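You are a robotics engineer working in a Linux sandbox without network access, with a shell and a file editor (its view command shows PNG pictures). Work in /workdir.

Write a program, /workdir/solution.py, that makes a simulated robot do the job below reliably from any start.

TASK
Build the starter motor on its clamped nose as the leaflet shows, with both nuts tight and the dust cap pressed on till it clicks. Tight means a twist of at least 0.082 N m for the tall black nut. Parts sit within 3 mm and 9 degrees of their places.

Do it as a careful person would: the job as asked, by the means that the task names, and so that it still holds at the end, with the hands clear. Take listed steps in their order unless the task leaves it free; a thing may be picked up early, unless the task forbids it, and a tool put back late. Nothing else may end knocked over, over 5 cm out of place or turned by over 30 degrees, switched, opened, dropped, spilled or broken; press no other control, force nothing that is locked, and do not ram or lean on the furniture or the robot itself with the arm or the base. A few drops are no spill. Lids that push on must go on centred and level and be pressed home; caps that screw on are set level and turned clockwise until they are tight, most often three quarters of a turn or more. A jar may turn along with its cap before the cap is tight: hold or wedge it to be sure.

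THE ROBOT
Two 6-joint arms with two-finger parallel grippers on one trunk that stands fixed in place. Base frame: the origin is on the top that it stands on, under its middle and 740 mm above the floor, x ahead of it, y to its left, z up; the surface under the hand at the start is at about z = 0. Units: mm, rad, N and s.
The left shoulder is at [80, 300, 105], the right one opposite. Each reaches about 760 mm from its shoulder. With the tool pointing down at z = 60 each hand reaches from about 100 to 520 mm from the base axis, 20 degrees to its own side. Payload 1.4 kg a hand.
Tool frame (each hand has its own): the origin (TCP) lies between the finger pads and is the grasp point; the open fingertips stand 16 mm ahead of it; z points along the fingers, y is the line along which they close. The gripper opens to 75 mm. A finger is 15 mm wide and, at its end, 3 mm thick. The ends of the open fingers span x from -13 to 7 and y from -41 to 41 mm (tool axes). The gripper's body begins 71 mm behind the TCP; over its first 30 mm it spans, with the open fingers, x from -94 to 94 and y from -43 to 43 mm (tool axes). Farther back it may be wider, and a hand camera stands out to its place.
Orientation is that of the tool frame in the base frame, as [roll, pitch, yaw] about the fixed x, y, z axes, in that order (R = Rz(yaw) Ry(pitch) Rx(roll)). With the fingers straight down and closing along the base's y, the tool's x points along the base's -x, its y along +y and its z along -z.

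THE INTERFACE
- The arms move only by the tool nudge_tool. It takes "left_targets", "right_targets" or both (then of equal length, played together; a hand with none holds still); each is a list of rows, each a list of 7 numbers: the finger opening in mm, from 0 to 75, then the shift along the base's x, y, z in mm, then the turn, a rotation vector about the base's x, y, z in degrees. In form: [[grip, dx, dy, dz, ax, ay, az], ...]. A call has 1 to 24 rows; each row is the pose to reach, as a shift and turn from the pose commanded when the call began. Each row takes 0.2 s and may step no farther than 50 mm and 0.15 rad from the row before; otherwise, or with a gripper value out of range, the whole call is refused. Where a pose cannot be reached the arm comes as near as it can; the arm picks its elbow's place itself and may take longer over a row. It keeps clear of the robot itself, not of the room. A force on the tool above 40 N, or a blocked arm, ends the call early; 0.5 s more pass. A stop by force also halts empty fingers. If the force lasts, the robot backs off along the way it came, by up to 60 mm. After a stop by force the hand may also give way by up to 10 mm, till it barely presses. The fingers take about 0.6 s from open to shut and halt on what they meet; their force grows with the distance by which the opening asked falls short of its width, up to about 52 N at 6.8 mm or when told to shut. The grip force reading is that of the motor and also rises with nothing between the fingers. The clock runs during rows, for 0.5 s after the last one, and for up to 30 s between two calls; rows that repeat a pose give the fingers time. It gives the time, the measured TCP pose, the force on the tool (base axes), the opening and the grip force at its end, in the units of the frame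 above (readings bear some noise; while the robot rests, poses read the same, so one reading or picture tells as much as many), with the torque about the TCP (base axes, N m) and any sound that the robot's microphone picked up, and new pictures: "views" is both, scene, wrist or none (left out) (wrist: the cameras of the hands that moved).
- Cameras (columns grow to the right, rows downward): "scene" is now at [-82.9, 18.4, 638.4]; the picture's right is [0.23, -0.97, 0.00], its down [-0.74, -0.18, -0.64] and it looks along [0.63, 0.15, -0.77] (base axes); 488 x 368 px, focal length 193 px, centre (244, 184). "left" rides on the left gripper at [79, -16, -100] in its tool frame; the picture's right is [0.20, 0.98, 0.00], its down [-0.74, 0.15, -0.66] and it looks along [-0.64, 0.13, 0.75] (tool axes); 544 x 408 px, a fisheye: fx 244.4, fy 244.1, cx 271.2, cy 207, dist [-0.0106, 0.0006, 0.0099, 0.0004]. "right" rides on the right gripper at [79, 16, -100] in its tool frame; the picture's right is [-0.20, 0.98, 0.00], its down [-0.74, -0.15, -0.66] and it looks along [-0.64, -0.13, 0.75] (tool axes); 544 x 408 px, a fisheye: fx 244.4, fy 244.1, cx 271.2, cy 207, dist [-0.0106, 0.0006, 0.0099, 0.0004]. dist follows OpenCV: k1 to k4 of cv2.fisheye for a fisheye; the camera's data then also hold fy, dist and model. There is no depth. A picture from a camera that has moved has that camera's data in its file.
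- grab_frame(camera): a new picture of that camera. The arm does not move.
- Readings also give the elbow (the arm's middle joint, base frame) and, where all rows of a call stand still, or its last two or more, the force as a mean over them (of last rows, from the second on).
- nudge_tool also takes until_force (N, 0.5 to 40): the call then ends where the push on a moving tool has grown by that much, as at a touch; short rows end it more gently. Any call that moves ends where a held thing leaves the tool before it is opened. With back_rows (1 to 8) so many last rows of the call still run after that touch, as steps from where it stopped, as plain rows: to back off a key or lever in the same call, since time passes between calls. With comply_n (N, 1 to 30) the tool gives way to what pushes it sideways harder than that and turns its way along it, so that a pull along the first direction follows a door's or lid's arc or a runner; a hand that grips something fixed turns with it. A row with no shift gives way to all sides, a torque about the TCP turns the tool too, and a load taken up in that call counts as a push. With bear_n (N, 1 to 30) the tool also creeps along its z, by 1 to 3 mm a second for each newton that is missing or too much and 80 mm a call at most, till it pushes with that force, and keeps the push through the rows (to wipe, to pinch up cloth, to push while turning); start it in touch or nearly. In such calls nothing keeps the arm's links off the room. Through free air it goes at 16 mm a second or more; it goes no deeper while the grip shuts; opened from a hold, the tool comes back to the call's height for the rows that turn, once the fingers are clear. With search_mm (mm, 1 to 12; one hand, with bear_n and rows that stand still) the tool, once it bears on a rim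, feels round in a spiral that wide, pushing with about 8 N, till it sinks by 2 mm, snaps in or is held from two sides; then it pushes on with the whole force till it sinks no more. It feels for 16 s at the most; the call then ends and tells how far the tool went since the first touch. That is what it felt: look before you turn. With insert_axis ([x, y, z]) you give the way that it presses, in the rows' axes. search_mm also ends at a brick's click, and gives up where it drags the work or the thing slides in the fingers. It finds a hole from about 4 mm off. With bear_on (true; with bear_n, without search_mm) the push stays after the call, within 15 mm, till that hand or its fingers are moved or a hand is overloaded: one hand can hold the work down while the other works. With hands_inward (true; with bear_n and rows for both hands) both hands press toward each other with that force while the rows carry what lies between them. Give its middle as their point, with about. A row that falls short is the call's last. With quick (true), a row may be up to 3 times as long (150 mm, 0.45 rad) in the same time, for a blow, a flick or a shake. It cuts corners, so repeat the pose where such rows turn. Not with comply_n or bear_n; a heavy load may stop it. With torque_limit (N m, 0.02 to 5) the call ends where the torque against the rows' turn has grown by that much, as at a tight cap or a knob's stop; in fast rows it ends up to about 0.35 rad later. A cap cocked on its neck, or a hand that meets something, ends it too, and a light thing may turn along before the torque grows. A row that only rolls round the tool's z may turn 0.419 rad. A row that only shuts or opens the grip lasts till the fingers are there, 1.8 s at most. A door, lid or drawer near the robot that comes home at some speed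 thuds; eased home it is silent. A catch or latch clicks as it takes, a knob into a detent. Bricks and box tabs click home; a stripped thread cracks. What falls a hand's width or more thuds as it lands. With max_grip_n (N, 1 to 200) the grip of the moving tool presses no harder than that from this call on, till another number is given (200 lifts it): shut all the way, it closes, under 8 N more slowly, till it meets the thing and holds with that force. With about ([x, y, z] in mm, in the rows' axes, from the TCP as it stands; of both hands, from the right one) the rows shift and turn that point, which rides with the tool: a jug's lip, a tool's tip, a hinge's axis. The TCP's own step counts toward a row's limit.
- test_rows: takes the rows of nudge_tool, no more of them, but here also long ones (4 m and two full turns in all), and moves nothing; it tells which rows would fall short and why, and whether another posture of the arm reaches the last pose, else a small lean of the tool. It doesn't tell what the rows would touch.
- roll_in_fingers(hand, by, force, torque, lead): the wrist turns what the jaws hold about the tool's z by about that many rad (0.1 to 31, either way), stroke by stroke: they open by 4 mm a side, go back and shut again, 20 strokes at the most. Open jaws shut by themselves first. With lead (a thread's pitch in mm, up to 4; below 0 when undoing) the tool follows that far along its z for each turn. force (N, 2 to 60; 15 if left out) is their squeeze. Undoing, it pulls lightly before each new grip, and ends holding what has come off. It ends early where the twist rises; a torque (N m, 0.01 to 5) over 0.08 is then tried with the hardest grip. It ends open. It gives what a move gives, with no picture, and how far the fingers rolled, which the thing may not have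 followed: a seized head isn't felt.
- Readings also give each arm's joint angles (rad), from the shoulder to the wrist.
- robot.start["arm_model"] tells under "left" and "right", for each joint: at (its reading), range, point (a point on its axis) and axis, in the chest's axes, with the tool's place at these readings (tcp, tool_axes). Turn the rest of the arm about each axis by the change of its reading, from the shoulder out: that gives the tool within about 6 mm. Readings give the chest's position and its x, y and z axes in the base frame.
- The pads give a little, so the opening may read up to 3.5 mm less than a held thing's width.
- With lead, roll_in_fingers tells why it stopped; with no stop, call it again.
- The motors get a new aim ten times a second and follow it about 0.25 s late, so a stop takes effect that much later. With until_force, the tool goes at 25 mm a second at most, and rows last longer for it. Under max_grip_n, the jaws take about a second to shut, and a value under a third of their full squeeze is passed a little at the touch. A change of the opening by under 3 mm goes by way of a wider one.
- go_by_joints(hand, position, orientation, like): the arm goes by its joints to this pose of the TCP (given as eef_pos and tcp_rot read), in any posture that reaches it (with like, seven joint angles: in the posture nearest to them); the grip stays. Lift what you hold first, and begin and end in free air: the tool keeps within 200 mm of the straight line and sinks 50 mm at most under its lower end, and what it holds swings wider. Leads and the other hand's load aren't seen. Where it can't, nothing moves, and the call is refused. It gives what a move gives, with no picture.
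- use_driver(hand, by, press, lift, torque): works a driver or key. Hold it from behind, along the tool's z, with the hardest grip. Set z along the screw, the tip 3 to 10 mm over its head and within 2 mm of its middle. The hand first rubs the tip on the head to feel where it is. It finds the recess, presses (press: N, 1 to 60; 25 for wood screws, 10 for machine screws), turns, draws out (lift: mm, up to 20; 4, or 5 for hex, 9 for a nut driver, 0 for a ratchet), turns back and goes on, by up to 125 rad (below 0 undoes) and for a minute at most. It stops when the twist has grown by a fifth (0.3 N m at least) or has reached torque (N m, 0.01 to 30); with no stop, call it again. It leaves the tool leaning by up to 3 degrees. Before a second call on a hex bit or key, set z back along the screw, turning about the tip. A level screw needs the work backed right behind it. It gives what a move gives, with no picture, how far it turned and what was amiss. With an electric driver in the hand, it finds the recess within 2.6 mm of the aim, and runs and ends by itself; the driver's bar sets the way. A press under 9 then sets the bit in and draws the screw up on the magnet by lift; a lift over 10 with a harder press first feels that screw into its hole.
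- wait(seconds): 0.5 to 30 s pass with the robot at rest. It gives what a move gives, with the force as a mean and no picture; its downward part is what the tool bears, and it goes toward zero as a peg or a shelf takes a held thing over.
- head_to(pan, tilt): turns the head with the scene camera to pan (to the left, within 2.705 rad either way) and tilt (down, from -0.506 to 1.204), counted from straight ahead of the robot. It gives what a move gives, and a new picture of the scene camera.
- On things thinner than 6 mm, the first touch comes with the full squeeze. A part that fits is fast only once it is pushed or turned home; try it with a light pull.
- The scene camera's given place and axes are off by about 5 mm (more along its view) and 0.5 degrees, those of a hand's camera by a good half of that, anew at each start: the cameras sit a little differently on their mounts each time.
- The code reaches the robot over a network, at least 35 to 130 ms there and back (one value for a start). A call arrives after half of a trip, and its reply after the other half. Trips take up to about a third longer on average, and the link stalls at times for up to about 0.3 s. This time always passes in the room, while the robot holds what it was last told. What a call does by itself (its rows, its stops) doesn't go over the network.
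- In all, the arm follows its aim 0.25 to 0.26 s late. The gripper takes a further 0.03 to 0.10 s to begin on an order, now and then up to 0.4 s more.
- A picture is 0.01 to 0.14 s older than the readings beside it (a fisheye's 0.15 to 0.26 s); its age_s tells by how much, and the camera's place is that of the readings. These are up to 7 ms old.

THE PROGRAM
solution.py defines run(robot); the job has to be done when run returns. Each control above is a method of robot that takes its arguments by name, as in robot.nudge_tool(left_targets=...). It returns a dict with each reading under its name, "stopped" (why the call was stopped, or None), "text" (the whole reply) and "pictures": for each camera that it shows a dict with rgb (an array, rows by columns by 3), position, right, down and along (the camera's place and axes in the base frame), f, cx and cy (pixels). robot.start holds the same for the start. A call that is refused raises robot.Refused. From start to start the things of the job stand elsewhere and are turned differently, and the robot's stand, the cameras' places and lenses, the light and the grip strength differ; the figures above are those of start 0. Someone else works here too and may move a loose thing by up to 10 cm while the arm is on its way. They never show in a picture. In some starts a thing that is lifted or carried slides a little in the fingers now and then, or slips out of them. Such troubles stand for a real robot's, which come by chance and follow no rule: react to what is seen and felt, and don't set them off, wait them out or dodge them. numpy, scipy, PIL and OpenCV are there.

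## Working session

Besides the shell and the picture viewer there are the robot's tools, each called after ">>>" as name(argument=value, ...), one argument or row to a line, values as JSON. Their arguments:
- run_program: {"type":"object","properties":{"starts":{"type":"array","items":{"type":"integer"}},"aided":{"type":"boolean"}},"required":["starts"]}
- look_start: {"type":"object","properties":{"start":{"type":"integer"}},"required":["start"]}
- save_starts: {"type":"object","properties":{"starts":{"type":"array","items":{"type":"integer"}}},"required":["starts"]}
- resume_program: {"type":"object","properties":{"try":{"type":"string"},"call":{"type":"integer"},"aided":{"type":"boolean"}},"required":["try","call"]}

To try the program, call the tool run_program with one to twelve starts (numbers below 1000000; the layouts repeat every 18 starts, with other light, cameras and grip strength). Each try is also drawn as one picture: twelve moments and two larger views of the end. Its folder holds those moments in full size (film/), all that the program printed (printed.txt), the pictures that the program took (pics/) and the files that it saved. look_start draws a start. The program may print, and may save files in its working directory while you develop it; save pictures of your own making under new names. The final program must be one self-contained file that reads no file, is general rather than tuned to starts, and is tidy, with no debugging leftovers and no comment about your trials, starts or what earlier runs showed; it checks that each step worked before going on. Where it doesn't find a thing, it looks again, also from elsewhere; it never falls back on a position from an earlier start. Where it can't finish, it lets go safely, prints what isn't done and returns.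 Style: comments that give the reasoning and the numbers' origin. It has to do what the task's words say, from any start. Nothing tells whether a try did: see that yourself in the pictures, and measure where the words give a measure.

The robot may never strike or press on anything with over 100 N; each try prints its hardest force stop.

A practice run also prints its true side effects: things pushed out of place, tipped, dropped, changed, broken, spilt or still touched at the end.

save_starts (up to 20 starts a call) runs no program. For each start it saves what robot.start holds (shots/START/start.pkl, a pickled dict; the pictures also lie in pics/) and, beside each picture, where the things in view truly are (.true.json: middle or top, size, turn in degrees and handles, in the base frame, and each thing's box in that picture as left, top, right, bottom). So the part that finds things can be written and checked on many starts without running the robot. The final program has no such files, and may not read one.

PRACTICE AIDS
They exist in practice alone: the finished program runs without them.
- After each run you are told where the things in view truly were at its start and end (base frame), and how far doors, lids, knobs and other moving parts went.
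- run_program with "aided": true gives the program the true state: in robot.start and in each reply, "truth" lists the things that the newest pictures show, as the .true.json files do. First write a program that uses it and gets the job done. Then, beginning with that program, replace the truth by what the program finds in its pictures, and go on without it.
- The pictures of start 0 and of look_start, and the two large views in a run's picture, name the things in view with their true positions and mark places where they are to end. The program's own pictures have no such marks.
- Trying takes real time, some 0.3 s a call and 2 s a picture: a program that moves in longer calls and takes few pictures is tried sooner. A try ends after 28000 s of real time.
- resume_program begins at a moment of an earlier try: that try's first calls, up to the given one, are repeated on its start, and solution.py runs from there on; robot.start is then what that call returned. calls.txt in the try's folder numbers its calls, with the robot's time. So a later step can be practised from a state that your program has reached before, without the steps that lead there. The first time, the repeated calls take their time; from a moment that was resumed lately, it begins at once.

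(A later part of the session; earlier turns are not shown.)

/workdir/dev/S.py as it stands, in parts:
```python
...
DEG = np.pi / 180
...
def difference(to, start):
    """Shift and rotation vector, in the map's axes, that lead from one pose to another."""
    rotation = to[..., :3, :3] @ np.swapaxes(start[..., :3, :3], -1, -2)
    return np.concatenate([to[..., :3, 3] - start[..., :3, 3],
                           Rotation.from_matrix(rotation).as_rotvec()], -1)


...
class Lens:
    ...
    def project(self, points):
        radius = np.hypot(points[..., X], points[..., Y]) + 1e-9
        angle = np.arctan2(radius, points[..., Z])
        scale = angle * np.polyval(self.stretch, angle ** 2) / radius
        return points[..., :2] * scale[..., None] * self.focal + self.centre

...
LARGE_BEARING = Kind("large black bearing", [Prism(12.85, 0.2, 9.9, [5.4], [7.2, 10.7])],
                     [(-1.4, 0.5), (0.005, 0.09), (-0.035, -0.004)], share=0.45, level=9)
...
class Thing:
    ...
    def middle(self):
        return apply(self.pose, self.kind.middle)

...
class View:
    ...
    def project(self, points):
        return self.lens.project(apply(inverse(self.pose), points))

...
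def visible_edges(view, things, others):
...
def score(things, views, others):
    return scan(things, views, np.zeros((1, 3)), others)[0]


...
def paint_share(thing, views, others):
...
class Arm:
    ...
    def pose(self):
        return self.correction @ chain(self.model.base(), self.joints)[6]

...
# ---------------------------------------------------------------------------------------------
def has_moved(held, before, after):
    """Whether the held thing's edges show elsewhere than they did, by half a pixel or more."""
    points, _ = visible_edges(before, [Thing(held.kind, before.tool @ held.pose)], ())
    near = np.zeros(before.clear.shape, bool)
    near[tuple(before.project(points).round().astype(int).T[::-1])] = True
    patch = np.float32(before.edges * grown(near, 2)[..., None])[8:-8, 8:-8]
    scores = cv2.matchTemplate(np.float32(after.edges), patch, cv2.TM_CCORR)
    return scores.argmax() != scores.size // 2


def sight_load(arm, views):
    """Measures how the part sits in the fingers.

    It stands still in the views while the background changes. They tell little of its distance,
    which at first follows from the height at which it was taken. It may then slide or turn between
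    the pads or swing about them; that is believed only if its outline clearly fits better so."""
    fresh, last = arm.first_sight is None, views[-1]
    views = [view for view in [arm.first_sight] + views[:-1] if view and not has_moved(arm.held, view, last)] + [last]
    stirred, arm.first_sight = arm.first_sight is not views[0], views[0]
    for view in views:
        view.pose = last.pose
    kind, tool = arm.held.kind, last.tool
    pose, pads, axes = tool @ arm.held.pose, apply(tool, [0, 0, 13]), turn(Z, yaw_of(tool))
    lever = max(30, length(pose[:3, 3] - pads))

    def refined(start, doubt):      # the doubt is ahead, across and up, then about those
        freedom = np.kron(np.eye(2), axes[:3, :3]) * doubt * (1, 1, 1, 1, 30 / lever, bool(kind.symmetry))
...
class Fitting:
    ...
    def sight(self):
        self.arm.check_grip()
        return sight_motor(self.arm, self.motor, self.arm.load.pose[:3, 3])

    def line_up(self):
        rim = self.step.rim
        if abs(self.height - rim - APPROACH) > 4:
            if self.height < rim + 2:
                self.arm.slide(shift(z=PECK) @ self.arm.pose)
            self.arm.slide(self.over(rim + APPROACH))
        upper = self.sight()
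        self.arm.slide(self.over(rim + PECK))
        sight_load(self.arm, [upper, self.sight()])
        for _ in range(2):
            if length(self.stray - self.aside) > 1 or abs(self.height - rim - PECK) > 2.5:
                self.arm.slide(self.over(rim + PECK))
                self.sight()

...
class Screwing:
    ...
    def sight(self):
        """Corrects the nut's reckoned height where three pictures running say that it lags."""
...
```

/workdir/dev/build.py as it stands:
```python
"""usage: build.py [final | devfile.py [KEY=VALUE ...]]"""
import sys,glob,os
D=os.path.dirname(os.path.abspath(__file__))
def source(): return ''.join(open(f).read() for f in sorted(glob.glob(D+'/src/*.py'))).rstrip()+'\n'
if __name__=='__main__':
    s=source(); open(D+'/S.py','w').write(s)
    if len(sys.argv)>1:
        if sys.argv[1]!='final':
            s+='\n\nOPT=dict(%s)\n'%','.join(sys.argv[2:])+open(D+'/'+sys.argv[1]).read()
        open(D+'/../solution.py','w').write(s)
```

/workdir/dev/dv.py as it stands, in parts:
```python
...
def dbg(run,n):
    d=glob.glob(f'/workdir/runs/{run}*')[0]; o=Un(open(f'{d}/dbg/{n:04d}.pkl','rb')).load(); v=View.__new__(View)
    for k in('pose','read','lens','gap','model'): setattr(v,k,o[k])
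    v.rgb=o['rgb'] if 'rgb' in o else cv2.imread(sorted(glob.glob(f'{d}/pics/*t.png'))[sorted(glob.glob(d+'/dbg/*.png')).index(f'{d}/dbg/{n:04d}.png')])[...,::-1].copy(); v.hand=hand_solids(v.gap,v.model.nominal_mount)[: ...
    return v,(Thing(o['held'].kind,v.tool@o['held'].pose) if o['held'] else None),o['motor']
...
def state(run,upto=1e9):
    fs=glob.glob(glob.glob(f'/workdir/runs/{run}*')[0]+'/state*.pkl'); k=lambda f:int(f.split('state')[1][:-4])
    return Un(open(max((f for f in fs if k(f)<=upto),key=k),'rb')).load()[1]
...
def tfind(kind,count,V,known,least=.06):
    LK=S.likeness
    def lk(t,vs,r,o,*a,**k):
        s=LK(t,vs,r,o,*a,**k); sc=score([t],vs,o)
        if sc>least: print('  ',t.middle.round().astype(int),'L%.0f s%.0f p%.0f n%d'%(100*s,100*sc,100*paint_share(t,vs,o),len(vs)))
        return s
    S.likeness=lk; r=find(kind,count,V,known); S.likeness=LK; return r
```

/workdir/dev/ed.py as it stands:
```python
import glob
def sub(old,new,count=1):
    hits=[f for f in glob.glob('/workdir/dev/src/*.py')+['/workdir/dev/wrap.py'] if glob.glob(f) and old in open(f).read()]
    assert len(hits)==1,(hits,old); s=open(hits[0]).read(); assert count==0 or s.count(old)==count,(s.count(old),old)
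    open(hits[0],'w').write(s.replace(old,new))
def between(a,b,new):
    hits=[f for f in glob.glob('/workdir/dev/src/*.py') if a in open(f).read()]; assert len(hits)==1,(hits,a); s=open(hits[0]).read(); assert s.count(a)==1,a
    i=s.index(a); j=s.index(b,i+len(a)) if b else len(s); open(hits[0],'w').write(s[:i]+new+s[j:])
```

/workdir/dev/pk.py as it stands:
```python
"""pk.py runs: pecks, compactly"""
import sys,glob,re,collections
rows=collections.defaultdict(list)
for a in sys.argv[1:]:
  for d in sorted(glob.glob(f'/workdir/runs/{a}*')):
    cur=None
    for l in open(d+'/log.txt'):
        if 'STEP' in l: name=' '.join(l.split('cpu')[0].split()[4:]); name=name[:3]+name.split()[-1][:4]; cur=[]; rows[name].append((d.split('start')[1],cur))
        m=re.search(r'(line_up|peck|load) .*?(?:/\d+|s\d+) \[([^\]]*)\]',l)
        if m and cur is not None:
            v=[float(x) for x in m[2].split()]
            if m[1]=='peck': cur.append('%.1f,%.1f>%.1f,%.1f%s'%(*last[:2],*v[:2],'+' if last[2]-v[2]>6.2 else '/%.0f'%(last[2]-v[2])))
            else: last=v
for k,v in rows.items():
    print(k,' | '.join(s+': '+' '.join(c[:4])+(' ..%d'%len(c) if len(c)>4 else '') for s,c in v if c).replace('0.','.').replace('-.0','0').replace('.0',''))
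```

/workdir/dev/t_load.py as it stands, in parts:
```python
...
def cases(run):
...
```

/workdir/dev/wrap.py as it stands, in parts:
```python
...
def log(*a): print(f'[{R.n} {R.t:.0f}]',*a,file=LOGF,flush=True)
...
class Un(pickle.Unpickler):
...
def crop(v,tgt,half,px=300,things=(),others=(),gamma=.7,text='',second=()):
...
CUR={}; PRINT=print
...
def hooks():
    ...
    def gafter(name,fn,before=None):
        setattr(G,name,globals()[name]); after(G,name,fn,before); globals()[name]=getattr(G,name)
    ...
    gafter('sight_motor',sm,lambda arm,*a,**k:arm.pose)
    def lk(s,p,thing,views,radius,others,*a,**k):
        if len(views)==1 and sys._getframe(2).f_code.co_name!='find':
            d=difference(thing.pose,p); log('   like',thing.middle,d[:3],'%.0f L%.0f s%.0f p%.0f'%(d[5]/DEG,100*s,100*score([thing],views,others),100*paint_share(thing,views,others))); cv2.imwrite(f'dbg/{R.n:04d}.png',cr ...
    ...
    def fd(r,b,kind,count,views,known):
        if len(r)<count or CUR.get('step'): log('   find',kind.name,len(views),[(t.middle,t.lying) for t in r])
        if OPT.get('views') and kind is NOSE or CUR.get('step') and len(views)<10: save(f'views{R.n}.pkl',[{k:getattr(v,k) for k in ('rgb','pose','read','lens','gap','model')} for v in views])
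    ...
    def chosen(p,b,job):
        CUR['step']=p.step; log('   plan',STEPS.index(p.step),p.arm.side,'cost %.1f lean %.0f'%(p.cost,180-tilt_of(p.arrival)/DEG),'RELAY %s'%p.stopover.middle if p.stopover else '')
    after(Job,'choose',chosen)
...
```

```bash
cd /workdir/dev; sed -i "s#hits=\[f for f in glob.glob('/workdir/dev/src/\*.py') if a in#hits=[f for f in glob.glob('/workdir/dev/src/*.py')+['/workdir/dev/wrap.py'] if a in#" ed.py
cat > e1.py <<'EOF'
from ed import *
between("    def lk(s,p","    def fd(",'''    def lk(r,b,thing,view,others):
        if sys._getframe(2).f_code.co_name=='aim_at':
            d=difference(thing.pose,CUR['was']); log('   like',thing.middle,d[:3],'%.0f L%.0f s%.0f p%.0f'%(d[5]/DEG,100*score([thing],[view],others),100*score([thing],[view],others),100*paint_share(thing,[view],others))); cv2.imwrite(f'dbg/{R.n:04d}.png',crop(view,thing.middle,thing.kind.size+12,300,[thing],text=f'{R.n}'))
    gafter('shows',lk); gafter('settle',lambda *a,**k:None,lambda t,*a,**k:CUR.update(was=t.pose.copy()))
''')
sub("""'RELAY %s'%p.stopover.middle if p.stopover else '')""","""'RELAY %s'%p.stopover.middle if p.stopover else '','skew'*bool(p.skew))""")
EOF
python e1.py; python build.py wrap.py views=1; cat dv.py t_load.py l.py m.py; ls /workdir/runs | tail -12; df -h /workdir | tail -1
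```

```text
from surv import *
KINDS=[v for v in vars(S).values() if isinstance(v,Kind)]; BY={k.name:k for k in KINDS}
def grid(ims,n):
    h=max(i.shape[0] for i in ims); w=max(i.shape[1] for i in ims)
    ims=[cv2.copyMakeBorder(i,0,h-i.shape[0],0,w-i.shape[1],0) for i in ims]
    ims=ims+[np.zeros_like(ims[0])]*(-len(ims)%n)
    return np.vstack([np.hstack(ims[i:i+n]) for i in range(0,len(ims),n)])
def crop(v,tgt,half,px=300,things=(),others=(),gamma=.7,text='',second=()):
    d=np.asarray(tgt,float)-v.eye; D=length(d); z=d/D; x=unit(np.cross(z,[0,0,1.])); y=np.cross(z,x)
    a=(np.arange(px)-(px-1)/2)*2*half/px
    o=sample(v.rgb,v.project(np.asarray(tgt)+a[None,:,None]*x+a[:,None,None]*y),cv2.INTER_CUBIC)
    o=np.ascontiguousarray((255*(o[...,::-1]/255.)**gamma).astype(np.uint8))
    for A,B,c in((things,[*others,*second],(0,255,0)),(second,[*others,*things],(255,0,255))):
      if A:
        Q=visible_edges(v,A,B)[0]-v.eye
        for q in np.stack([Q@x,Q@y],-1)/(Q@z)[...,None]*D*px/2/half+(px-1)/2: cv2.circle(o,tuple((q*8).astype(int).tolist()),5,c,-1,cv2.LINE_8,3)
    cv2.putText(o,text,(2,12),0,.42,(0,255,255),1)
    return o
def truth_thing(t):
    k=BY[t['name']]
    if t['tilt']>45: return None
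    return Thing(k,shift(*t['centre'][:2],t['foot_top_z'][0])@turn(Z,t['yaw']*DEG))
import glob
class Un(pickle.Unpickler):
    def persistent_load(s,i): return None if i=='robot' else BY[i[1:]] if i[0]=='K' else STEPS[int(i[1:])] if i[0]=='S' else getattr(S,i[1:])
def dbg(run,n):
    d=glob.glob(f'/workdir/runs/{run}*')[0]; o=Un(open(f'{d}/dbg/{n:04d}.pkl','rb')).load(); v=View.__new__(View)
    for k in('pose','read','lens','gap','model'): setattr(v,k,o[k])
    v.rgb=o['rgb'] if 'rgb' in o else cv2.imread(sorted(glob.glob(f'{d}/pics/*t.png'))[sorted(glob.glob(d+'/dbg/*.png')).index(f'{d}/dbg/{n:04d}.png')])[...,::-1].copy(); v.hand=hand_solids(v.gap,v.model.nominal_mount)[:4]; v.clear=v.clear_pixels(6).astype(np.uint8); v.edges=edge_field(v.rgb); v.find_bench(o['tint'])
    return v,(Thing(o['held'].kind,v.tool@o['held'].pose) if o['held'] else None),o['motor']
np.set_printoptions(suppress=True,linewidth=200,precision=1,floatmode='fixed')
def state(run,upto=1e9):
    fs=glob.glob(glob.glob(f'/workdir/runs/{run}*')[0]+'/state*.pkl'); k=lambda f:int(f.split('state')[1][:-4])
    return Un(open(max((f for f in fs if k(f)<=upto),key=k),'rb')).load()[1]
def views(run,n):
    d=glob.glob(f'/workdir/runs/{run}*')[0]; V=[]; J=state(run)
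    for o in Un(open(f'{d}/views{n}.pkl','rb')).load():
        v=View.__new__(View); v.__dict__.update(o); v.hand=hand_solids(v.gap,v.model.nominal_mount)[:4]; v.clear=v.clear_pixels(6).astype(np.uint8); v.edges=edge_field(v.rgb)
        v.find_bench(J.arms[int(v.model.nominal_base[1,3]<0)].tint); V.append(v)
    return V
def tfind(kind,count,V,known,least=.06):
    LK=S.likeness
    def lk(t,vs,r,o,*a,**k):
        s=LK(t,vs,r,o,*a,**k); sc=score([t],vs,o)
        if sc>least: print('  ',t.middle.round().astype(int),'L%.0f s%.0f p%.0f n%d'%(100*s,100*sc,100*paint_share(t,vs,o),len(vs)))
        return s
    S.likeness=lk; r=find(kind,count,V,known); S.likeness=LK; return r
"""replay all in-hand sightings"""
from dv import *
import re,os
def cases(run):
    d=glob.glob(f'/workdir/runs/{run}*')[0]; L=[l for l in open(d+'/log.txt') if l[0]=='[']; ref=None; prev=None; out=[]; state=0
    for i,l in enumerate(L):
        n=int(l[1:].split()[0]); w=l.split(']',1)[1].split()
        if not w: continue
        if w[0]=='like': ref=None; state=0
        if w[0]=='load' and ref is None: ref=n; state=0
        if w[0]=='line_up':
            if state==0: prev=n; state=1
            elif state==1: out.append((ref,prev,n)); state=2
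        if w[0]=='peck': state=0
    return out
def both(held,views,others=()):
    for view in views: view.pose=views[-1].pose
    kind,tool=held.kind,views[-1].tool
    pose, pads, axes = tool @ held.pose, apply(tool, [0, 0, 13]), turn(Z, yaw_of(tool))
    def refined(start, doubt):
        freedom = np.kron(np.eye(2), axes[:3, :3]) * doubt * (1, 1, 1, 1, 1, bool(kind.symmetry))
        end = fit([Thing(kind, start)], views, pads, freedom) @ start
        return score([Thing(kind, end)], views, ()), end
    def searched(axis, most, slant, doubt):
        angles = np.linspace(-most, most, 1 + 2 * int(1.5 * most * kind.size))
        shifts = apply(axes @ turn(Y, slant) @ turn(X, (axis == Y) * np.pi / 2), disc(6, 0.5))
        return refined(best_pose(kind, about(pads, axes @ turn(axis, angles) @ axes.T) @ pose, views, shifts, (), 0.01 * length(shifts) + 0.3 * abs(angles)[:, None]), doubt)
    return score([Thing(kind,pose)],views,()),refined(pose, (0.1, 0.2, 0.1, 0.003, 0.015, 0.005)),searched(Y, 0.3, 0, (0.7, 0.5, 0.7, 0.01, 0.03, 0.02)),pose,axes
def mask_of(v,L):
    m=np.zeros(v.rgb.shape[:2],np.uint8)
    for p in v.project(visible_edges(v,[L],())[0]): cv2.circle(m,tuple(p.round().astype(int).tolist()),2,1,-1)
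    return m>0
def same(v0,L0,v):
    m=mask_of(v0,L0); a=np.float32(v0.edges)[m]; c=np.zeros((9,9))
    for i in range(9):
        for j in range(9):
            b=np.float32(np.roll(v.edges,(4-i,4-j),(0,1)))[m]; c[i,j]=(a*b).sum()/np.sqrt((a*a).sum()*(b*b).sum())
    i,j=np.unravel_index(c.argmax(),c.shape); return c[4,4],c.max(),(i-4,j-4)
if __name__=='__main__':
  for run in sys.argv[1:]:
    last=None
    for ref,a,b in cases(run):
        if ref==last: continue
        last=ref
        v0,L0,_=dbg(run,ref); v1,L1,motor=dbg(run,a); v2,_,_=dbg(run,b); held=Thing(L1.kind,inverse(v1.tool)@L1.pose)
        c=same(v0,L0,v1)
        s0,k,ch,pose,ax=both(held,[v1,v2]); H=-ax[:3,:3]*[1,1,-1]
        f=lambda r:'%2.0f %s %4.1f'%(100*r[0],str(difference(r[1],pose)[:3]@H),(difference(r[1],pose)[3:]@H)[1]/DEG)
        print(run[1:3]+run[-2:],b,L1.kind.name.split()[-1][:4],'ref %2.0f now %2.0f'%(100*score([L0],[v0],()),100*s0),'kept',f(k),'chg',f(ch),'same %.0f %.0f'%(100*c[0],100*c[1]),*c[2])
"""l.py run [from] [to] [-a]: compact log"""
import sys,glob,re
A=[a for a in sys.argv[1:] if a!='-a']; d=glob.glob(f'/workdir/runs/{A[0]}*')[0]; lo=int(A[1]) if len(A)>1 else 0; hi=int(A[2]) if len(A)>2 else 1e9; n=0
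for l in open(d+'/log.txt'):
    m=re.match(r'\[(\d+) (\d+)\]',l)
    if m: n=int(m[1]); l=(m[1] if 'STEP' not in l else m[0])+l[m.end():]
    l=re.sub(r' +',' ',l).replace('[ ','[').rstrip().replace(' yaw 0.0','').replace(' yaw -0.0',''); l=re.sub(r'(?<![\d])(-?)0\.(\d)',r'\1.\2',l)
    if '-a' not in sys.argv and re.match(r'\d+ [lr] \d+ d .* g[\d.]+ Fz-?\d$',l) and '{' not in l: continue
    if lo<=n<=hi: print(re.sub(r"(?<=\d)\.0\b","",l)[:170])
"""m.py run n1 n2 ... : montage of dbg crops (or a-b range)"""
import sys,cv2,glob,os,numpy as np
d=glob.glob(f'/workdir/runs/{sys.argv[1]}*')[0]; fs=sorted(glob.glob(d+'/dbg/*.png')); sel=[]
for a in sys.argv[2:]:
    lo,hi=(a.split('-')*2)[:2] if '-' not in a else a.split('-'); sel+=[f for f in fs if int(lo)<=int(os.path.basename(f)[:4])<=int(hi)]
ims=[cv2.imread(f) for f in sel][:12]; n=min(4,len(ims)); ims+=[0*ims[0]]*(-len(ims)%n)
cv2.imwrite('/workdir/tmp/a.png',np.vstack([np.hstack(ims[i:i+n]) for i in range(0,len(ims),n)]))
031_start27
031_start38
031_start40
032_start19
032_start26
032_start27
032_start38
033_start19
033_start24
033_start26
033_start27
034_start24
/dev/vda        252G  7.3G   74G   9% /
```

```bash
cd /workdir/dev; python l.py 033_start24 425 495
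```

```text
425 plan 8 right cost .9 lean 18
428 like [400.1 -242.2 7.4] [-1.3 2 .0] 0 L52 s52 p96
433 load [1.6 .6 .4] [-.0 -.0 -1.4] s48
436 line_up m.9/36 [9.8 1.8 17.5] rot[-.4 .0 -1.8]
438 line_up m.6/40 [-.7 .6 7.9]
438 load [3.6 .1 -1] [.0 -.3 -.1] s4 [2.9 .7 6.9]
440 line_up m.9/38 [1.5 .7 10.2]
442 line_up m.1/39 [1.5 .7 10.2]
444 peck m.5/40 [1.7 -.2 4.8]
447 line_up m.7/40 [4 -1.7 20.4]
449 line_up m.8/38 [.4 -1.9 8.2]
449 load [-.0 .0 -.0] [.0 .0 .0] s7 [.4 -1.9 8.2]
451 line_up m.3/36 [.5 -1 9.5]
453 line_up m1.3/36 [.5 -1 9.6]
455 peck m1/39 [.8 -1 7.1]
458 line_up m.5/40 [1.5 -.0 19.2]
460 line_up m.6/42 [-.8 .2 13.6]
460 load [-.0 -.0 -.0] [-.0 .0 -.0] s6 [-.8 .1 13.6]
461 r 3 d [-.4 -.1 -1.5] 0 g6.7 Fz10
462 line_up m.5/44 [-.7 .2 13.7]
464 line_up m.5/44 [-.6 .2 13.9]
465 r 4 d [.3 .3 -9.4] 0 g6.7 Fz20
466 peck m1.3/43 [1.6 .2 12.8] rot[-2.3 -.1 -.0]
468 line_up m2/36 [3.4 .2 13.6]
470 line_up m.4/38 [3.6 .0 11.9] rot[-1.2 -.0 .0]
470 load [-3 .5 -1.2] [.1 -.1 .0] s12 [.6 .5 10.7] rot[-1.3 -.2 .1]
472 line_up m1.1/40 [-.0 .5 9.7]
474 line_up m.6/40 [-.3 .6 9.7]
475 r 4 d [.2 -.5 -7.7] 0 g6.7 Fz13
476 peck m1/39 [2.2 .5 9.1] rot[-1.4 -.1 .1]
479 line_up m1.4/41 [.9 .5 16.1]
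481 line_up m.5/41 [-1 .2 9.8]
481 load [-3.9 .1 -3] [.1 9.1 .3] s15 [-4.9 .4 6.8] rot[9.3 -.1 .1]
483 line_up m.6/41 [-2 -.1 8.5]
485 peck m1.2/42 [1.1 .3 3.6]
487 sink m.5/42 [.6 .4 -.9]
490 g m1.1/45
492 g m.8/44
492 SEAT ok s18
[492 620] STEP 6 carbon brush cpu 254
494 plan 6 right cost 1.9 lean 25
```

```bash
cd /workdir/dev; export OMP_NUM_THREADS=1; ls /workdir/runs/034_start24 | head -20; python l.py 034_start24 | head -40; rm -f ../tmp/a.png; python m.py 033_start24 428 433 436 438 449 460 470 481
```

```text
calls.txt
dbg
film
film.png
log.txt
pics
printed.txt
probe.pkl
solution.py
486 END cpu 8
```

View /workdir/tmp/a.png

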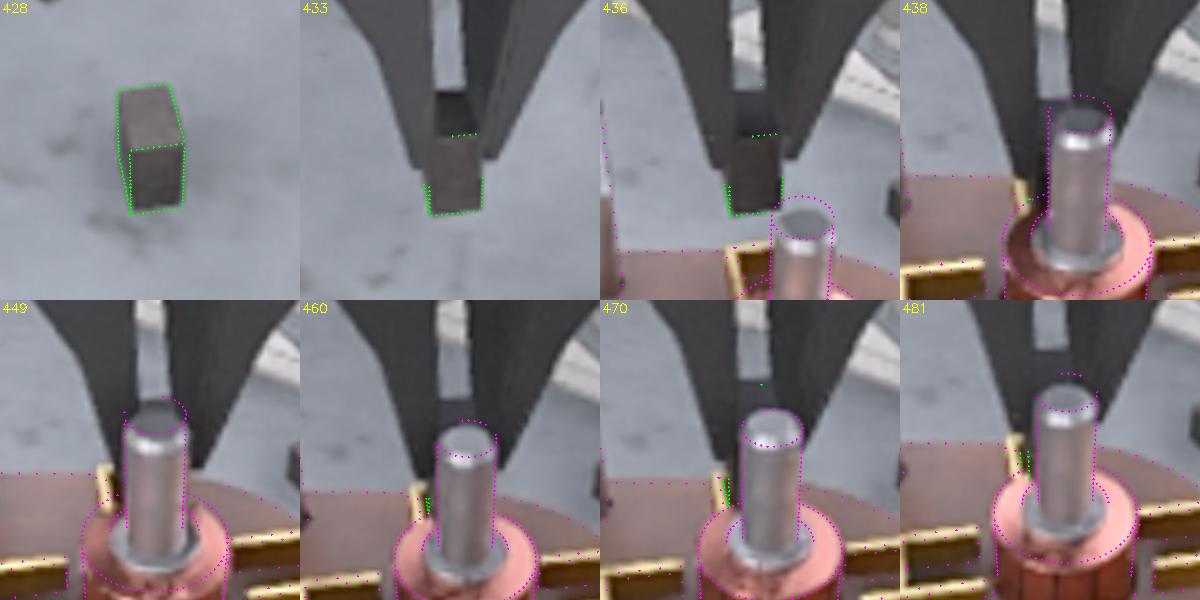

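```bash
cd /workdir/dev; export OMP_NUM_THREADS=1; cat > t2.py <<'EOF'
from t_load import *
import collections
D=collections.defaultdict(list)
for run in sys.argv[1:]:
    last=None
    for ref,a,b in cases(run):
        if ref==last: continue
        last=ref; r=[]
        for n in (a,b):
            v,L,m=dbg(run,n); r.append('%d'%(100*len(visible_edges(v,[L],m)[0])/len(visible_edges(v,[L],())[0])))
        D[L.kind.name].append('/'.join(r))
for k in D: print(k,*D[k])
EOF
python t2.py 033_start19 033_start24 033_start26 033_start27
```

```text
large black bearing 74/63 68/71 68/70 66/66
green starter gasket 100/100 100/100 100/100 100/100
starter armature 92/93 100/100
black magnet can 88/87 97/97
brown brush plate 100/100 100/100
carbon brush 90/10 100/100 67/26 100/100 78/35 78/35 100/100 100/100
red thrust washer 100/100 100/100
alloy end cover 99/99 99/99
small blue bearing 100/100 100/100
steel stud washer 100/100 100/100 100/100
tall black nut 100/100 100/100
orange dust cap 100/100
```

```bash
cd /workdir/dev; export OMP_NUM_THREADS=1; cat > e1.py <<'EOF'
from ed import *
between("def has_moved(","    near = np.zeros(before",'''def held_edges(held, view, others=()):
    return visible_edges(view, [Thing(held.kind, view.tool @ held.pose)], others)[0]


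def has_moved(pixels, before, after):
    """Whether the edges at these pixels show elsewhere than they did, by half a pixel or more."""
''')
sub("near[tuple(before.project(points).round()","near[tuple(pixels.round()")
sub("def sight_load(arm, views):","def sight_load(arm, views, motor=()):")
between("    fresh, last = arm.first_sight is None","    stirred, arm.first_sight",'''    views = [view for view in views if 2 * len(held_edges(arm.held, view, motor)) > len(held_edges(arm.held, view))]
    if not views:
        return
    fresh, last = arm.first_sight is None, views[-1]
    pixels = last.project(held_edges(arm.held, last, motor))
    views = [view for view in [arm.first_sight] + views[:-1] if view and not has_moved(pixels, view, last)] + [last]
''')
sub("sight_load(self.arm, [upper, self.sight()])","sight_load(self.arm, [upper, self.sight()], self.motor)")
EOF
python e1.py; sed -i 's/def lk(t,vs,r,o,\*a,\*\*k):/def lk(t,vs,o):/; s/s=LK(t,vs,r,o,\*a,\*\*k)/s=LK(t,vs,o)/' dv.py; python build.py wrap.py views=1
```

```text
(no output)
```

>>> run_program(
  starts=[19,24,27],
)

```text
start 19: the program ran to its end; ended at 1284 s after 966 calls; force stops 0; side effects: none; picture: runs/035_start19/film.png
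truly, at the start (base frame, mm): large black bearing middle [125.0, -66.0, 5.0], turned -37.0 degrees; green starter gasket middle [171.0, 252.0, 12.0], turned -88.0 degrees; starter armature middle [347.0, 213.0, 54.0], turned 93.0 degrees; black magnet can middle [416.0, 293.0, 25.0], turned -90.0 degrees; brown brush plate middle [159.0, 124.0, 5.0], turned 100.0 degrees; carbon brush middle [364.0, 123.0, 8.0], turned 154.0 degrees; carbon brush middle [366.0, -242.0, 8.0], turned -29.0 degrees; red thrust washer middle [274.0, -111.0, 15.0], turned -104.0 degrees; alloy end cover middle [372.0, -124.0, 14.0], turned -67.0 degrees; small blue bearing middle [366.0, -284.0, 5.0], turned 37.0 degrees; steel stud washer middle [263.0, -153.0, 15.0], turned -104.0 degrees; steel stud washer middle [253.0, -196.0, 15.0], turned -104.0 degrees; tall black nut middle [337.0, 33.0, 6.0], turned 157.0 degrees; tall black nut middle [528.0, -243.0, 6.0], turned 148.0 degrees; orange dust cap middle [94.0, -141.0, 7.0], turned 137.0 degrees; five-pole core middle [335.0, -426.0, 6.0], turned -76.0 degrees
truly, at the end (base frame, mm): green starter gasket middle [248.0, 30.0, 51.0], turned -90.0 degrees; black magnet can middle [248.0, 30.0, 77.0], turned 163.0 degrees; brown brush plate middle [249.0, 30.0, 106.0], turned 90.0 degrees; alloy end cover middle [249.0, 30.0, 118.0], turned -90.0 degrees; steel stud washer middle [249.0, -6.0, 129.0], turned -124.0 degrees; steel stud washer middle [249.0, 66.0, 129.0], turned -77.0 degrees; tall black nut middle [248.0, -6.0, 135.0], turned 58.0 degrees; tall black nut middle [248.0, 66.0, 135.0], turned -150.0 degrees; orange dust cap middle [249.0, 30.0, 135.0], turned 166.0 degrees; copper lighting coil middle [223.0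, -395.0, 15.0], turned 177.0 degrees; copper lighting coil middle [163.0, -360.0, 15.0], turned 174.0 degrees; green charging coil middle [163.0, -430.0, 15.0], turned -177.0 degrees; green charging coil middle [223.0, -465.0, 15.0], turned -173.0 degrees; gasket rest middle [171.0, 252.0, 6.0], turned -88.0 degrees; five-pole core middle [335.0, -426.0, 6.0], turned -76.0 degrees; cream source coil middle [164.0, -500.0, 18.0], turned -176.0 degrees
125 Trying again: the right arm fell short
964 The motor is built.

start 24: the program ran to its end; ended at 1763 s after 1295 calls; force stops 0; side effects: none; picture: runs/035_start24/film.png
truly, at the start (base frame, mm): large black bearing middle [433.0, -30.0, 5.0], turned 128.0 degrees; green starter gasket middle [310.0, 299.0, 12.0], turned -89.0 degrees; starter armature middle [265.0, 22.0, 54.0], turned 137.0 degrees; black magnet can middle [508.0, 319.0, 25.0], turned -65.0 degrees; brown brush plate middle [107.0, 148.0, 5.0], turned 35.0 degrees; carbon brush middle [415.0, -239.0, 8.0], turned 141.0 degrees; carbon brush middle [492.0, 74.0, 8.0], turned 64.0 degrees; carbon brush middle [360.0, 110.0, 8.0], turned 8.0 degrees; carbon brush middle [319.0, -270.0, 8.0], turned 104.0 degrees; red thrust washer middle [281.0, -102.0, 15.0], turned -117.0 degrees; alloy end cover middle [433.0, -144.0, 14.0], turned -150.0 degrees; small blue bearing middle [498.0, -315.0, 5.0], turned -30.0 degrees; steel stud washer middle [260.0, -141.0, 15.0], turned -117.0 degrees; steel stud washer middle [240.0, -180.0, 15.0], turned -117.0 degrees; tall black nut middle [431.0, 97.0, 6.0], turned 149.0 degrees; tall black nut middle [326.0, 120.0, 6.0], turned 128.0 degrees
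truly, at the end (base frame, mm): green starter gasket middle [348.0, 30.0, 51.0], turned -90.0 degrees; starter armature middle [348.0, 30.0, 86.0], turned 151.0 degrees; black magnet can middle [349.0, 30.0, 77.0], turned -127.0 degrees; brown brush plate middle [348.0, 30.0, 106.0], turned -91.0 degrees; alloy end cover middle [348.0, 30.0, 118.0], turned -90.0 degrees; small blue bearing middle [348.0, 30.0, 132.0], turned -1.0 degrees; steel stud washer middle [349.0, -6.0, 129.0], turned -107.0 degrees; steel stud washer middle [349.0, 66.0, 129.0], turned -79.0 degrees; tall black nut middle [348.0, 66.0, 135.0], turned 140.0 degrees; tall black nut middle [348.0, -6.0, 135.0], turned 113.0 degrees; orange dust cap middle [348.0, 30.0, 135.0], turned 132.0 degrees; copper lighting coil middle [263.0, -360.0, 15.0], turned 174.0 degrees; green charging coil middle [263.0, -430.0, 15.0], turned -177.0 degrees; copper lighting coil middle [323.0, -395.0, 15.0], turned 177.0 degrees; gasket rest middle [310.0, 299.0, 6.0], turned -89.0 degrees; green charging coil middle [323.0, -465.0, 15.0], turned -173.0 degrees
84 Trying again: no hand can bring the large black bearing to its place
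235 Trying again: the right arm fell short
302 Trying again: the left arm fell short
611 Trying again: the carbon brush isn't where it was
729 Trying again: the fingers missed the small blue bearing
1293 The motor is built.

start 27: the program ran to its end; ended at 1402 s after 984 calls; force stops 0; side effects: none; picture: runs/035_start27/film.png
truly, at the start (base frame, mm): large black bearing middle [255.0, 177.0, 5.0], turned 150.0 degrees; green starter gasket middle [158.0, 158.0, 12.0], turned -103.0 degrees; starter armature middle [408.0, 39.0, 19.0], turned -49.0 degrees; black magnet can middle [555.0, 316.0, 25.0], turned 161.0 degrees; brown brush plate middle [495.0, -6.0, 5.0], turned -114.0 degrees; carbon brush middle [305.0, -190.0, 8.0], turned 153.0 degrees; carbon brush middle [373.0, -101.0, 8.0], turned 40.0 degrees; carbon brush middle [501.0, -183.0, 8.0], turned -16.0 degrees; carbon brush middle [256.0, -74.0, 8.0], turned 139.0 degrees; red thrust washer middle [412.0, -155.0, 15.0], turned -87.0 degrees; alloy end cover middle [149.0, 24.0, 14.0], turned -128.0 degrees; small blue bearing middle [498.0, -270.0, 5.0], turned 142.0 degrees; steel stud washer middle [414.0, -199.0, 15.0], turned -87.0 degrees; steel stud washer middle [417.0, -243.0, 15.0], turned -87.0 degrees; tall black nut middle [303.0, -116.0, 6.0], turned -72.0 degrees; tall black nut middle [307.0, -255.0, 6.0], turned 69.0 degrees
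truly, at the end (base frame, mm): green starter gasket middle [348.0, 30.0, 51.0], turned -89.0 degrees; starter armature middle [348.0, 30.0, 86.0], turned -17.0 degrees; black magnet can middle [348.0, 30.0, 77.0], turned 101.0 degrees; brown brush plate middle [348.0, 31.0, 106.0], turned -90.0 degrees; alloy end cover middle [349.0, 30.0, 118.0], turned -90.0 degrees; small blue bearing middle [348.0, 30.0, 132.0], turned -179.0 degrees; steel stud washer middle [349.0, 66.0, 129.0], turned -53.0 degrees; steel stud washer middle [349.0, -6.0, 129.0], turned -51.0 degrees; tall black nut middle [348.0, 66.0, 135.0], turned -94.0 degrees; tall black nut middle [348.0, -6.0, 135.0], turned -4.0 degrees; orange dust cap middle [349.0, 30.0, 135.0], turned 112.0 degrees; copper lighting coil middle [263.0, -360.0, 15.0], turned 174.0 degrees; green charging coil middle [263.0, -430.0, 15.0], turned -177.0 degrees; copper lighting coil middle [323.0, -395.0, 15.0], turned 177.0 degrees; green charging coil middle [323.0, -465.0, 15.0], turned -173.0 degrees; cream source coil middle [264.0, -500.0, 18.0], turned -176.0 degrees
982 The motor is built.
```

View /workdir/runs/035_start27/film.png

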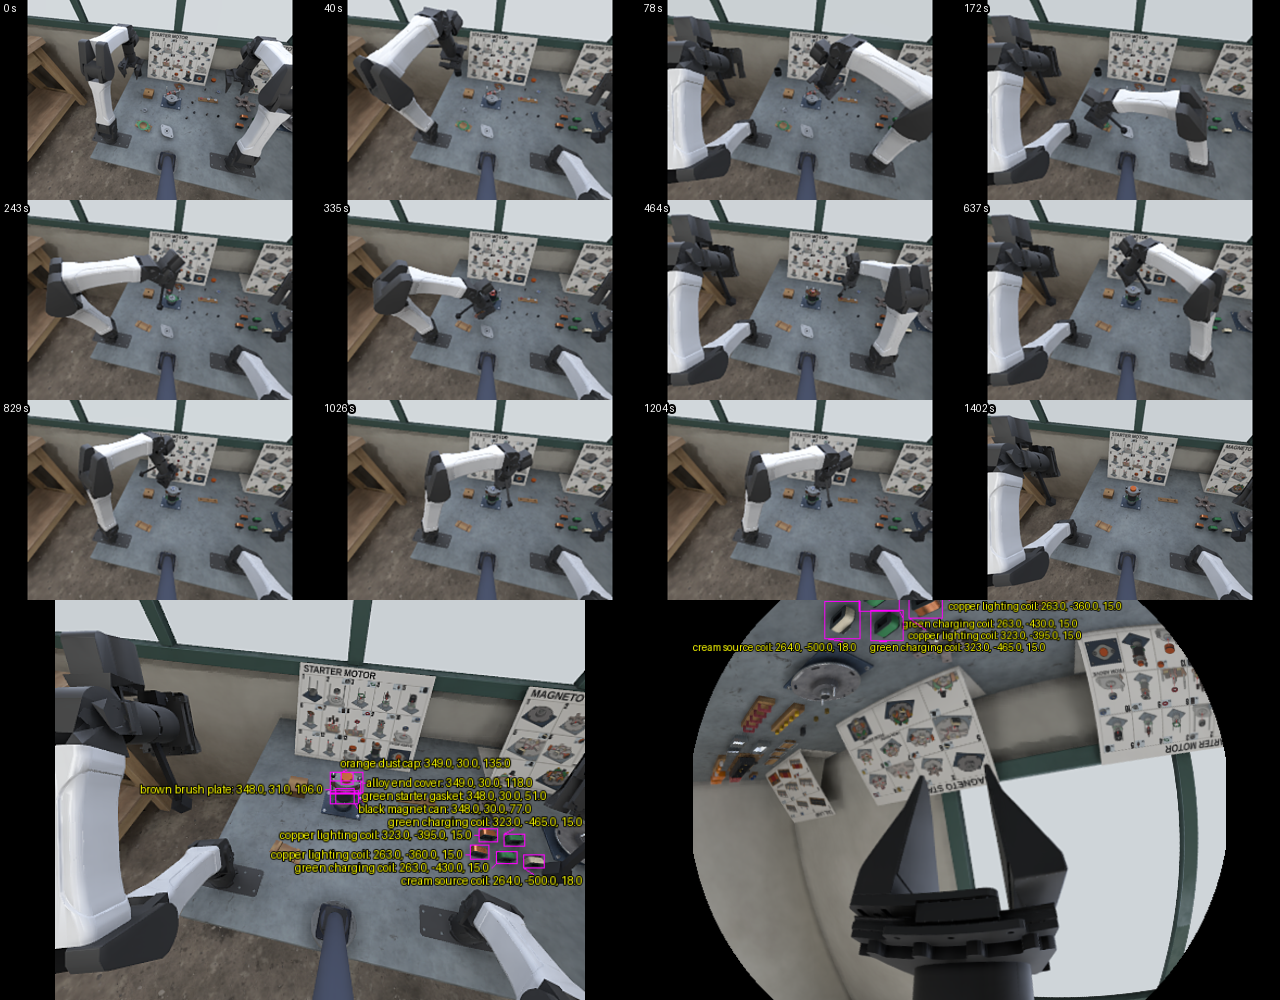

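```bash
cd /workdir/dev; python pk.py 035_start19 035_start24 035_start27; python l.py 035_start19 108 140; echo; python l.py 035_start24 56 130 | grep -v BARRED | head -20;  python l.py 035_start24 225 240; python l.py 035_start24 292 306
```

```text
larbear 19: -.3,.6>-.2,+ | 24: -.5,.3>.1,-.3/6 | 27: .1,.1>-.1,-.1/6
gregask 19: -.3,-.2>-1,.4+ | 24: .1,.8>-.5,+ | 27: -.6,.2>-1.3,.3+
staarma 19: .4,-.3>.3,-.4+ | 24: .5,-.4>-.8,-.1+ | 27: -1.3,.8>1,.2/6
blacan 19: -.4,1.2>.1,+ | 24: -1,.1>.5,.7+ | 27: -.7,0>-.7,-.4+
broplat 19: -.2,-.1>-.2,-.3+ | 24: 1,-1.6>1,-2.1/4 -.4,.8>0,1.2/4 -.4,.8>.3,1.1/4 -2.2,>0,-.7+ | 27: -.4,-.8>-.7,-.4/6
carbrus 19: .5,0>.5,0+ | 19: .2,.1>-.2,+ | 19: .3,.3>-.1,-.4+ | 19: -.8,2.1>-.1,1.8/4 -.2,-1>-.3,-.2+ | 24: -1.2,-.3>-.3,-.3/5 | 24: -.8,-.4>-.7,1+ | 24: .1,1.2>.4,1.3/4 -.5,-.3>-.3,-.4/6 | 24: -.7,.6>-.6,.2+ | 27: -1.3,-.3>-1.1,-.2/5 -1.3,-.3>-.5,.1+ | 27: -.2,.6>0,-.3+ | 27: -.7,-1>-.1,-.7/5 -.7,-1>-.7,-.8+ | 27: .8,-.2>-1.1,-.3+
redwash 19: 0,.5>-.5,.5+ | 24: -.6,.8>-1.6,.4+ | 27: -.2,-.9>2.2,-1.2/6 -.6,1.2>-1.7,1.2+
allcove 19: -.7,>-.7,+ | 24: -.7,-.4>-.7,-.1+ | 27: -.7,-.9>0,-.4/2 -.7,-.9>-.8,.8+
smabear 19: .3,.7>-1,-.2+ | 24: .2,-.8>.5,-.7+ | 27: -.8,.3>-1,-.2+
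stewash 19: -.6,-1>.2,-1.1/3 -.6,-1>.3,-1/3 0,.7>-1.3,.9+ | 19: -.3,.4>-.2,.4/5 .3,-.1>.1,.3/6 | 24: -.5,.2>.4,.5/4 -.5,.2>.3,.5/4 1.2,>2.4,-.3/2 -2.2,.3>-1.2,-.3+ | 24: .6,.6>-.2,.6+ | 27: -.6,-.1>,.3+ | 27: -.2,.3>.3,-2/4 -.2,.3>.5,-2/4 .4,.5>.3,.7/3 -1.6,1.3>-1.3,.8/2 ..5
talnut 19: -.3,-.7>-.3,.4/6 | 19: -.1,.4>-.6,-.7+ | 24: -.3,.1>-1,.2+ | 24: .7,.5>1.4,.3/4 .7,.5>2.1,0/4 -1.5,-.3>-1.1,-.2+ | 27: .1,-.2>-.4,-.5+ | 27: -.4,-.3>-.3,-.4+
oracap 19: -.5,-.7>-.2,0+ | 24: .3,-.6>-2,-1.4+ | 27: .5,.2>-.4,.6+
109 BARRED left [173.6 251.8 25.5]
111 BARRED left [172.5 252 25.5]
113 BARRED left [173.4 251 25.6]
115 BARRED left [172.5 251.1 25.6]
117 BARRED left [172.5 252.5 25.2]
120 plan 1 right cost 1.4 lean 40
124 like [174.3 251 12] [1.8 3.4 .0] 0 L49 s49 p98
125 PRINT Trying again: the right arm fell short
[125 148] STEP 1 green starter gasket cpu 37
127 plan 1 right cost 1.7 lean 40
130 like [174.3 248.5 12] [-.1 -2.5 .0] -0 L54 s54 p98
136 load [2.3 .6 .5] [.4 -.7 -6.9] s56
139 line_up m.8/49 [2.4 1.1 106.2] rot[.2 -.6 -7.3]

[84 86] STEP 0 large black bearing cpu 30
84 PRINT Trying again: no hand can bring the large black bearing to its place
[84 86] STEP 0 large black bearing cpu 32
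114 plan 0 right cost 1.1 lean 13
117 like [425.9 -36.1 5] [.1 -.7 .0] 0 L63 s63 p27
126 load [.4 .6 .3] [-.1 -.1 -.0] s52
130 line_up m3.3/50 [-2 -2.1 18.9]
225 sink m1.5/46 [.8 .7 .8]
228 g m.9/40
228 SEAT ok s32
[228 295] STEP 4 brown brush plate cpu 47
232 plan 4 right cost .4 lean 25
235 PRINT Trying again: the right arm fell short
[235 307] STEP 4 brown brush plate cpu 47
236 BARRED right [101.7 149.4 17]
238 BARRED right [101.4 148.1 16.7]
293 BARRED left [107.3 153 17.1]
296 plan 4 left cost 1.3 lean 32
300 like [104.2 150.9 4.5] [-.9 .4 .0] -0 L50 s50 p57
302 PRINT Trying again: the left arm fell short
[302 342] STEP 4 brown brush plate cpu 60
303 BARRED left [106 154 17]
305 BARRED left [101.4 149 17.1]
```

```bash
cd /workdir/dev; export OMP_NUM_THREADS=1; grep -E "^ *(125)\b" ../runs/035_start19/calls.txt | cut -c1-100,300-700; grep -E "^ *(235|302)\b" ../runs/035_start24/calls.txt | cut -c1-400; python l.py 035_start24 0 85 | head; python l.py 035_start24 302 440 | grep -v BARRED | head -8;  python l.py 035_start24 | grep -c BARRED; python l.py 035_start24 605 650|head -12; python l.py 035_start24 715 745
```

```text
125 148.2 s nudge_tool
235 306.6 s nudge_tool
302 342.1 s nudge_tool
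[84 86] STEP 0 large black bearing cpu 30
84 PRINT Trying again: no hand can bring the large black bearing to its place
[84 86] STEP 0 large black bearing cpu 32
302 PRINT Trying again: the left arm fell short
[302 342] STEP 4 brown brush plate cpu 60
409 plan 4 left cost 2.4 lean 12 RELAY [237 9 4.5]
412 like [104.7 150.6 4.5] [.5 -.3 .0] 0 L48 s48 p86
416 l 3 d [.2 -.1 -2.8] 0 g68.8 Fz14
417 l 2 d [.0 .0 .0] 0 g55 Fz12
419 load [-3.8 .2 -1.2] [.1 .4 4.2] s47
[426 560] STEP 4 brown brush plate cpu 239
79
606 plan 5 left cost 1.7 lean 25
611 like [256.2 3.2 7.4] [1.2 6.2 .0] 155 L8 s8 p0
611 PRINT Trying again: the carbon brush isn't where it was
[611 778] STEP 8 carbon brush cpu 273
637 find carbon brush 7 [(array([225.8, 77, 7.4]), False)]
642 plan 5 left cost 1.8 lean 32
645 like [225.4 76.7 7.4] [-.4 -.3 .0] 1 L54 s54 p88
650 load [.5 .0 .1] [.0 -.0 1.1] s39
716 g m2.1/46
716 SEAT ok s45
[716 901] STEP 11 small blue bearing cpu 284
718 plan 11 right cost .1 lean 25
723 like [481.2 -320.4 4.5] [-1.4 1.9 .0] 0 L53 s53 p62
729 PRINT Trying again: the fingers missed the small blue bearing
[729 917] STEP 11 small blue bearing cpu 285
731 plan 11 right cost .2 lean 32
734 like [488.5 -320.9 4.5] [7.4 -.5 .0] 0 L21 s21 p38
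740 load [4.1 .7 1] [-.0 -.3 .0] s42
743 line_up m.4/45 [.0 1.1 24.7]
745 line_up m.9/42 [-1.2 -.2 16.8]
```

```bash
cd /workdir/dev; export OMP_NUM_THREADS=1; python l.py 035_start24 440 606 | grep -E "plan|like|STEP"; python l.py 035_start24 723 729 -a; cat > t2.py <<'EOF'
from dv import *
J=state('035_start24',84)
for t in J.loose: print(t.kind.name,t.middle.round())
V=views('035_start24',84); known=J.motor+J.racks+[t for t in J.loose if t.kind.size>LARGE_BEARING.size]
tfind(LARGE_BEARING,1,V,known)
EOF
python t2.py; rm -f ../tmp/a.png; python m.py 035_start24 611 723 734 740
```

```text
[475 608] STEP 5 carbon brush cpu 245
479 plan 8 right cost .9 lean 18
482 like [400.5 -243.1 7.4] [-1 1.1 .0] 0 L50 s50 p96
[506 644] STEP 6 carbon brush cpu 250
508 plan 6 right cost 1.9 lean 25
512 like [305.3 -272.9 7.4] [.2 -.4 .0] 1 L54 s54 p96
[533 676] STEP 7 carbon brush cpu 254
537 plan 5 left cost 2.2 lean 40 RELAY [213 27 7.4]
540 like [356.2 105.8 7.4] [-.9 -.3 .0] 3 L41 s41 p78
[552 712] STEP 7 carbon brush cpu 265
554 plan 7 left cost .9 lean 18
557 like [213.5 26.9 7.4] [.5 -.1 .0] -1 L55 s55 p84
[587 747] STEP 8 carbon brush cpu 268
589 plan 5 left cost 3.1 lean 40 RELAY [255 -3 7.4]
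592 like [490 66.2 7.4] [2 -.4 .0] 3 L58 s58 p88
[604 771] STEP 8 carbon brush cpu 273
606 plan 5 left cost 1.7 lean 25
723 like [481.2 -320.4 4.5] [-1.4 1.9 .0] 0 L53 s53 p62
724 r 4 d [-2.6 1.9 -21] 1 g34 Fz2
725 r 3 d [1 -.3 -10.2] 0 g34 Fz-1
726 r 3 d [1 -.2 -.6] 0 g34 Fz0
727 r 2 d [.0 .0 .0] 0 g12.2 Fz3
728 r 2 d [.0 .0 .0] 0 g34 Fz0
729 r 5 d [.0 -.0 29.8] 0 g34 Fz-2
729 PRINT Trying again: the fingers missed the small blue bearing
[729 917] STEP 11 small blue bearing cpu 285
starter armature [260.0  21.0  54.0]
alloy end cover [ 422.0 -150.0   13.0]
brown brush plate [105.0 150.0   4.0]
green starter gasket [312.0 296.0  12.0]
black magnet can [510.0 310.0  25.0]
orange dust cap [ 333.0 -233.0    7.0]
small blue bearing [ 483.0 -322.0    4.0]
carbon brush [357.0 106.0   7.0]
carbon brush [ 401.0 -244.0    7.0]
carbon brush [488.0  67.0   7.0]
carbon brush [ 305.0 -272.0    7.0]
red thrust washer [ 272.0 -103.0   15.0]
tall black nut [428.0  91.0   6.0]
tall black nut [324.0 117.0   6.0]
steel stud washer [ 250.0 -142.0   15.0]
steel stud washer [ 229.0 -180.0   15.0]
   [426 -36   5] L26 s47 p33 n4
   [ 401 -245    5] L7 s19 p28 n4
   [488  67   5] L7 s23 p25 n4
   [ 305 -273    5] L1 s27 p7 n4
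   [357 106   5] L2 s15 p17 n4
   [ 426 -224    5] L3 s6 p32 n4
```

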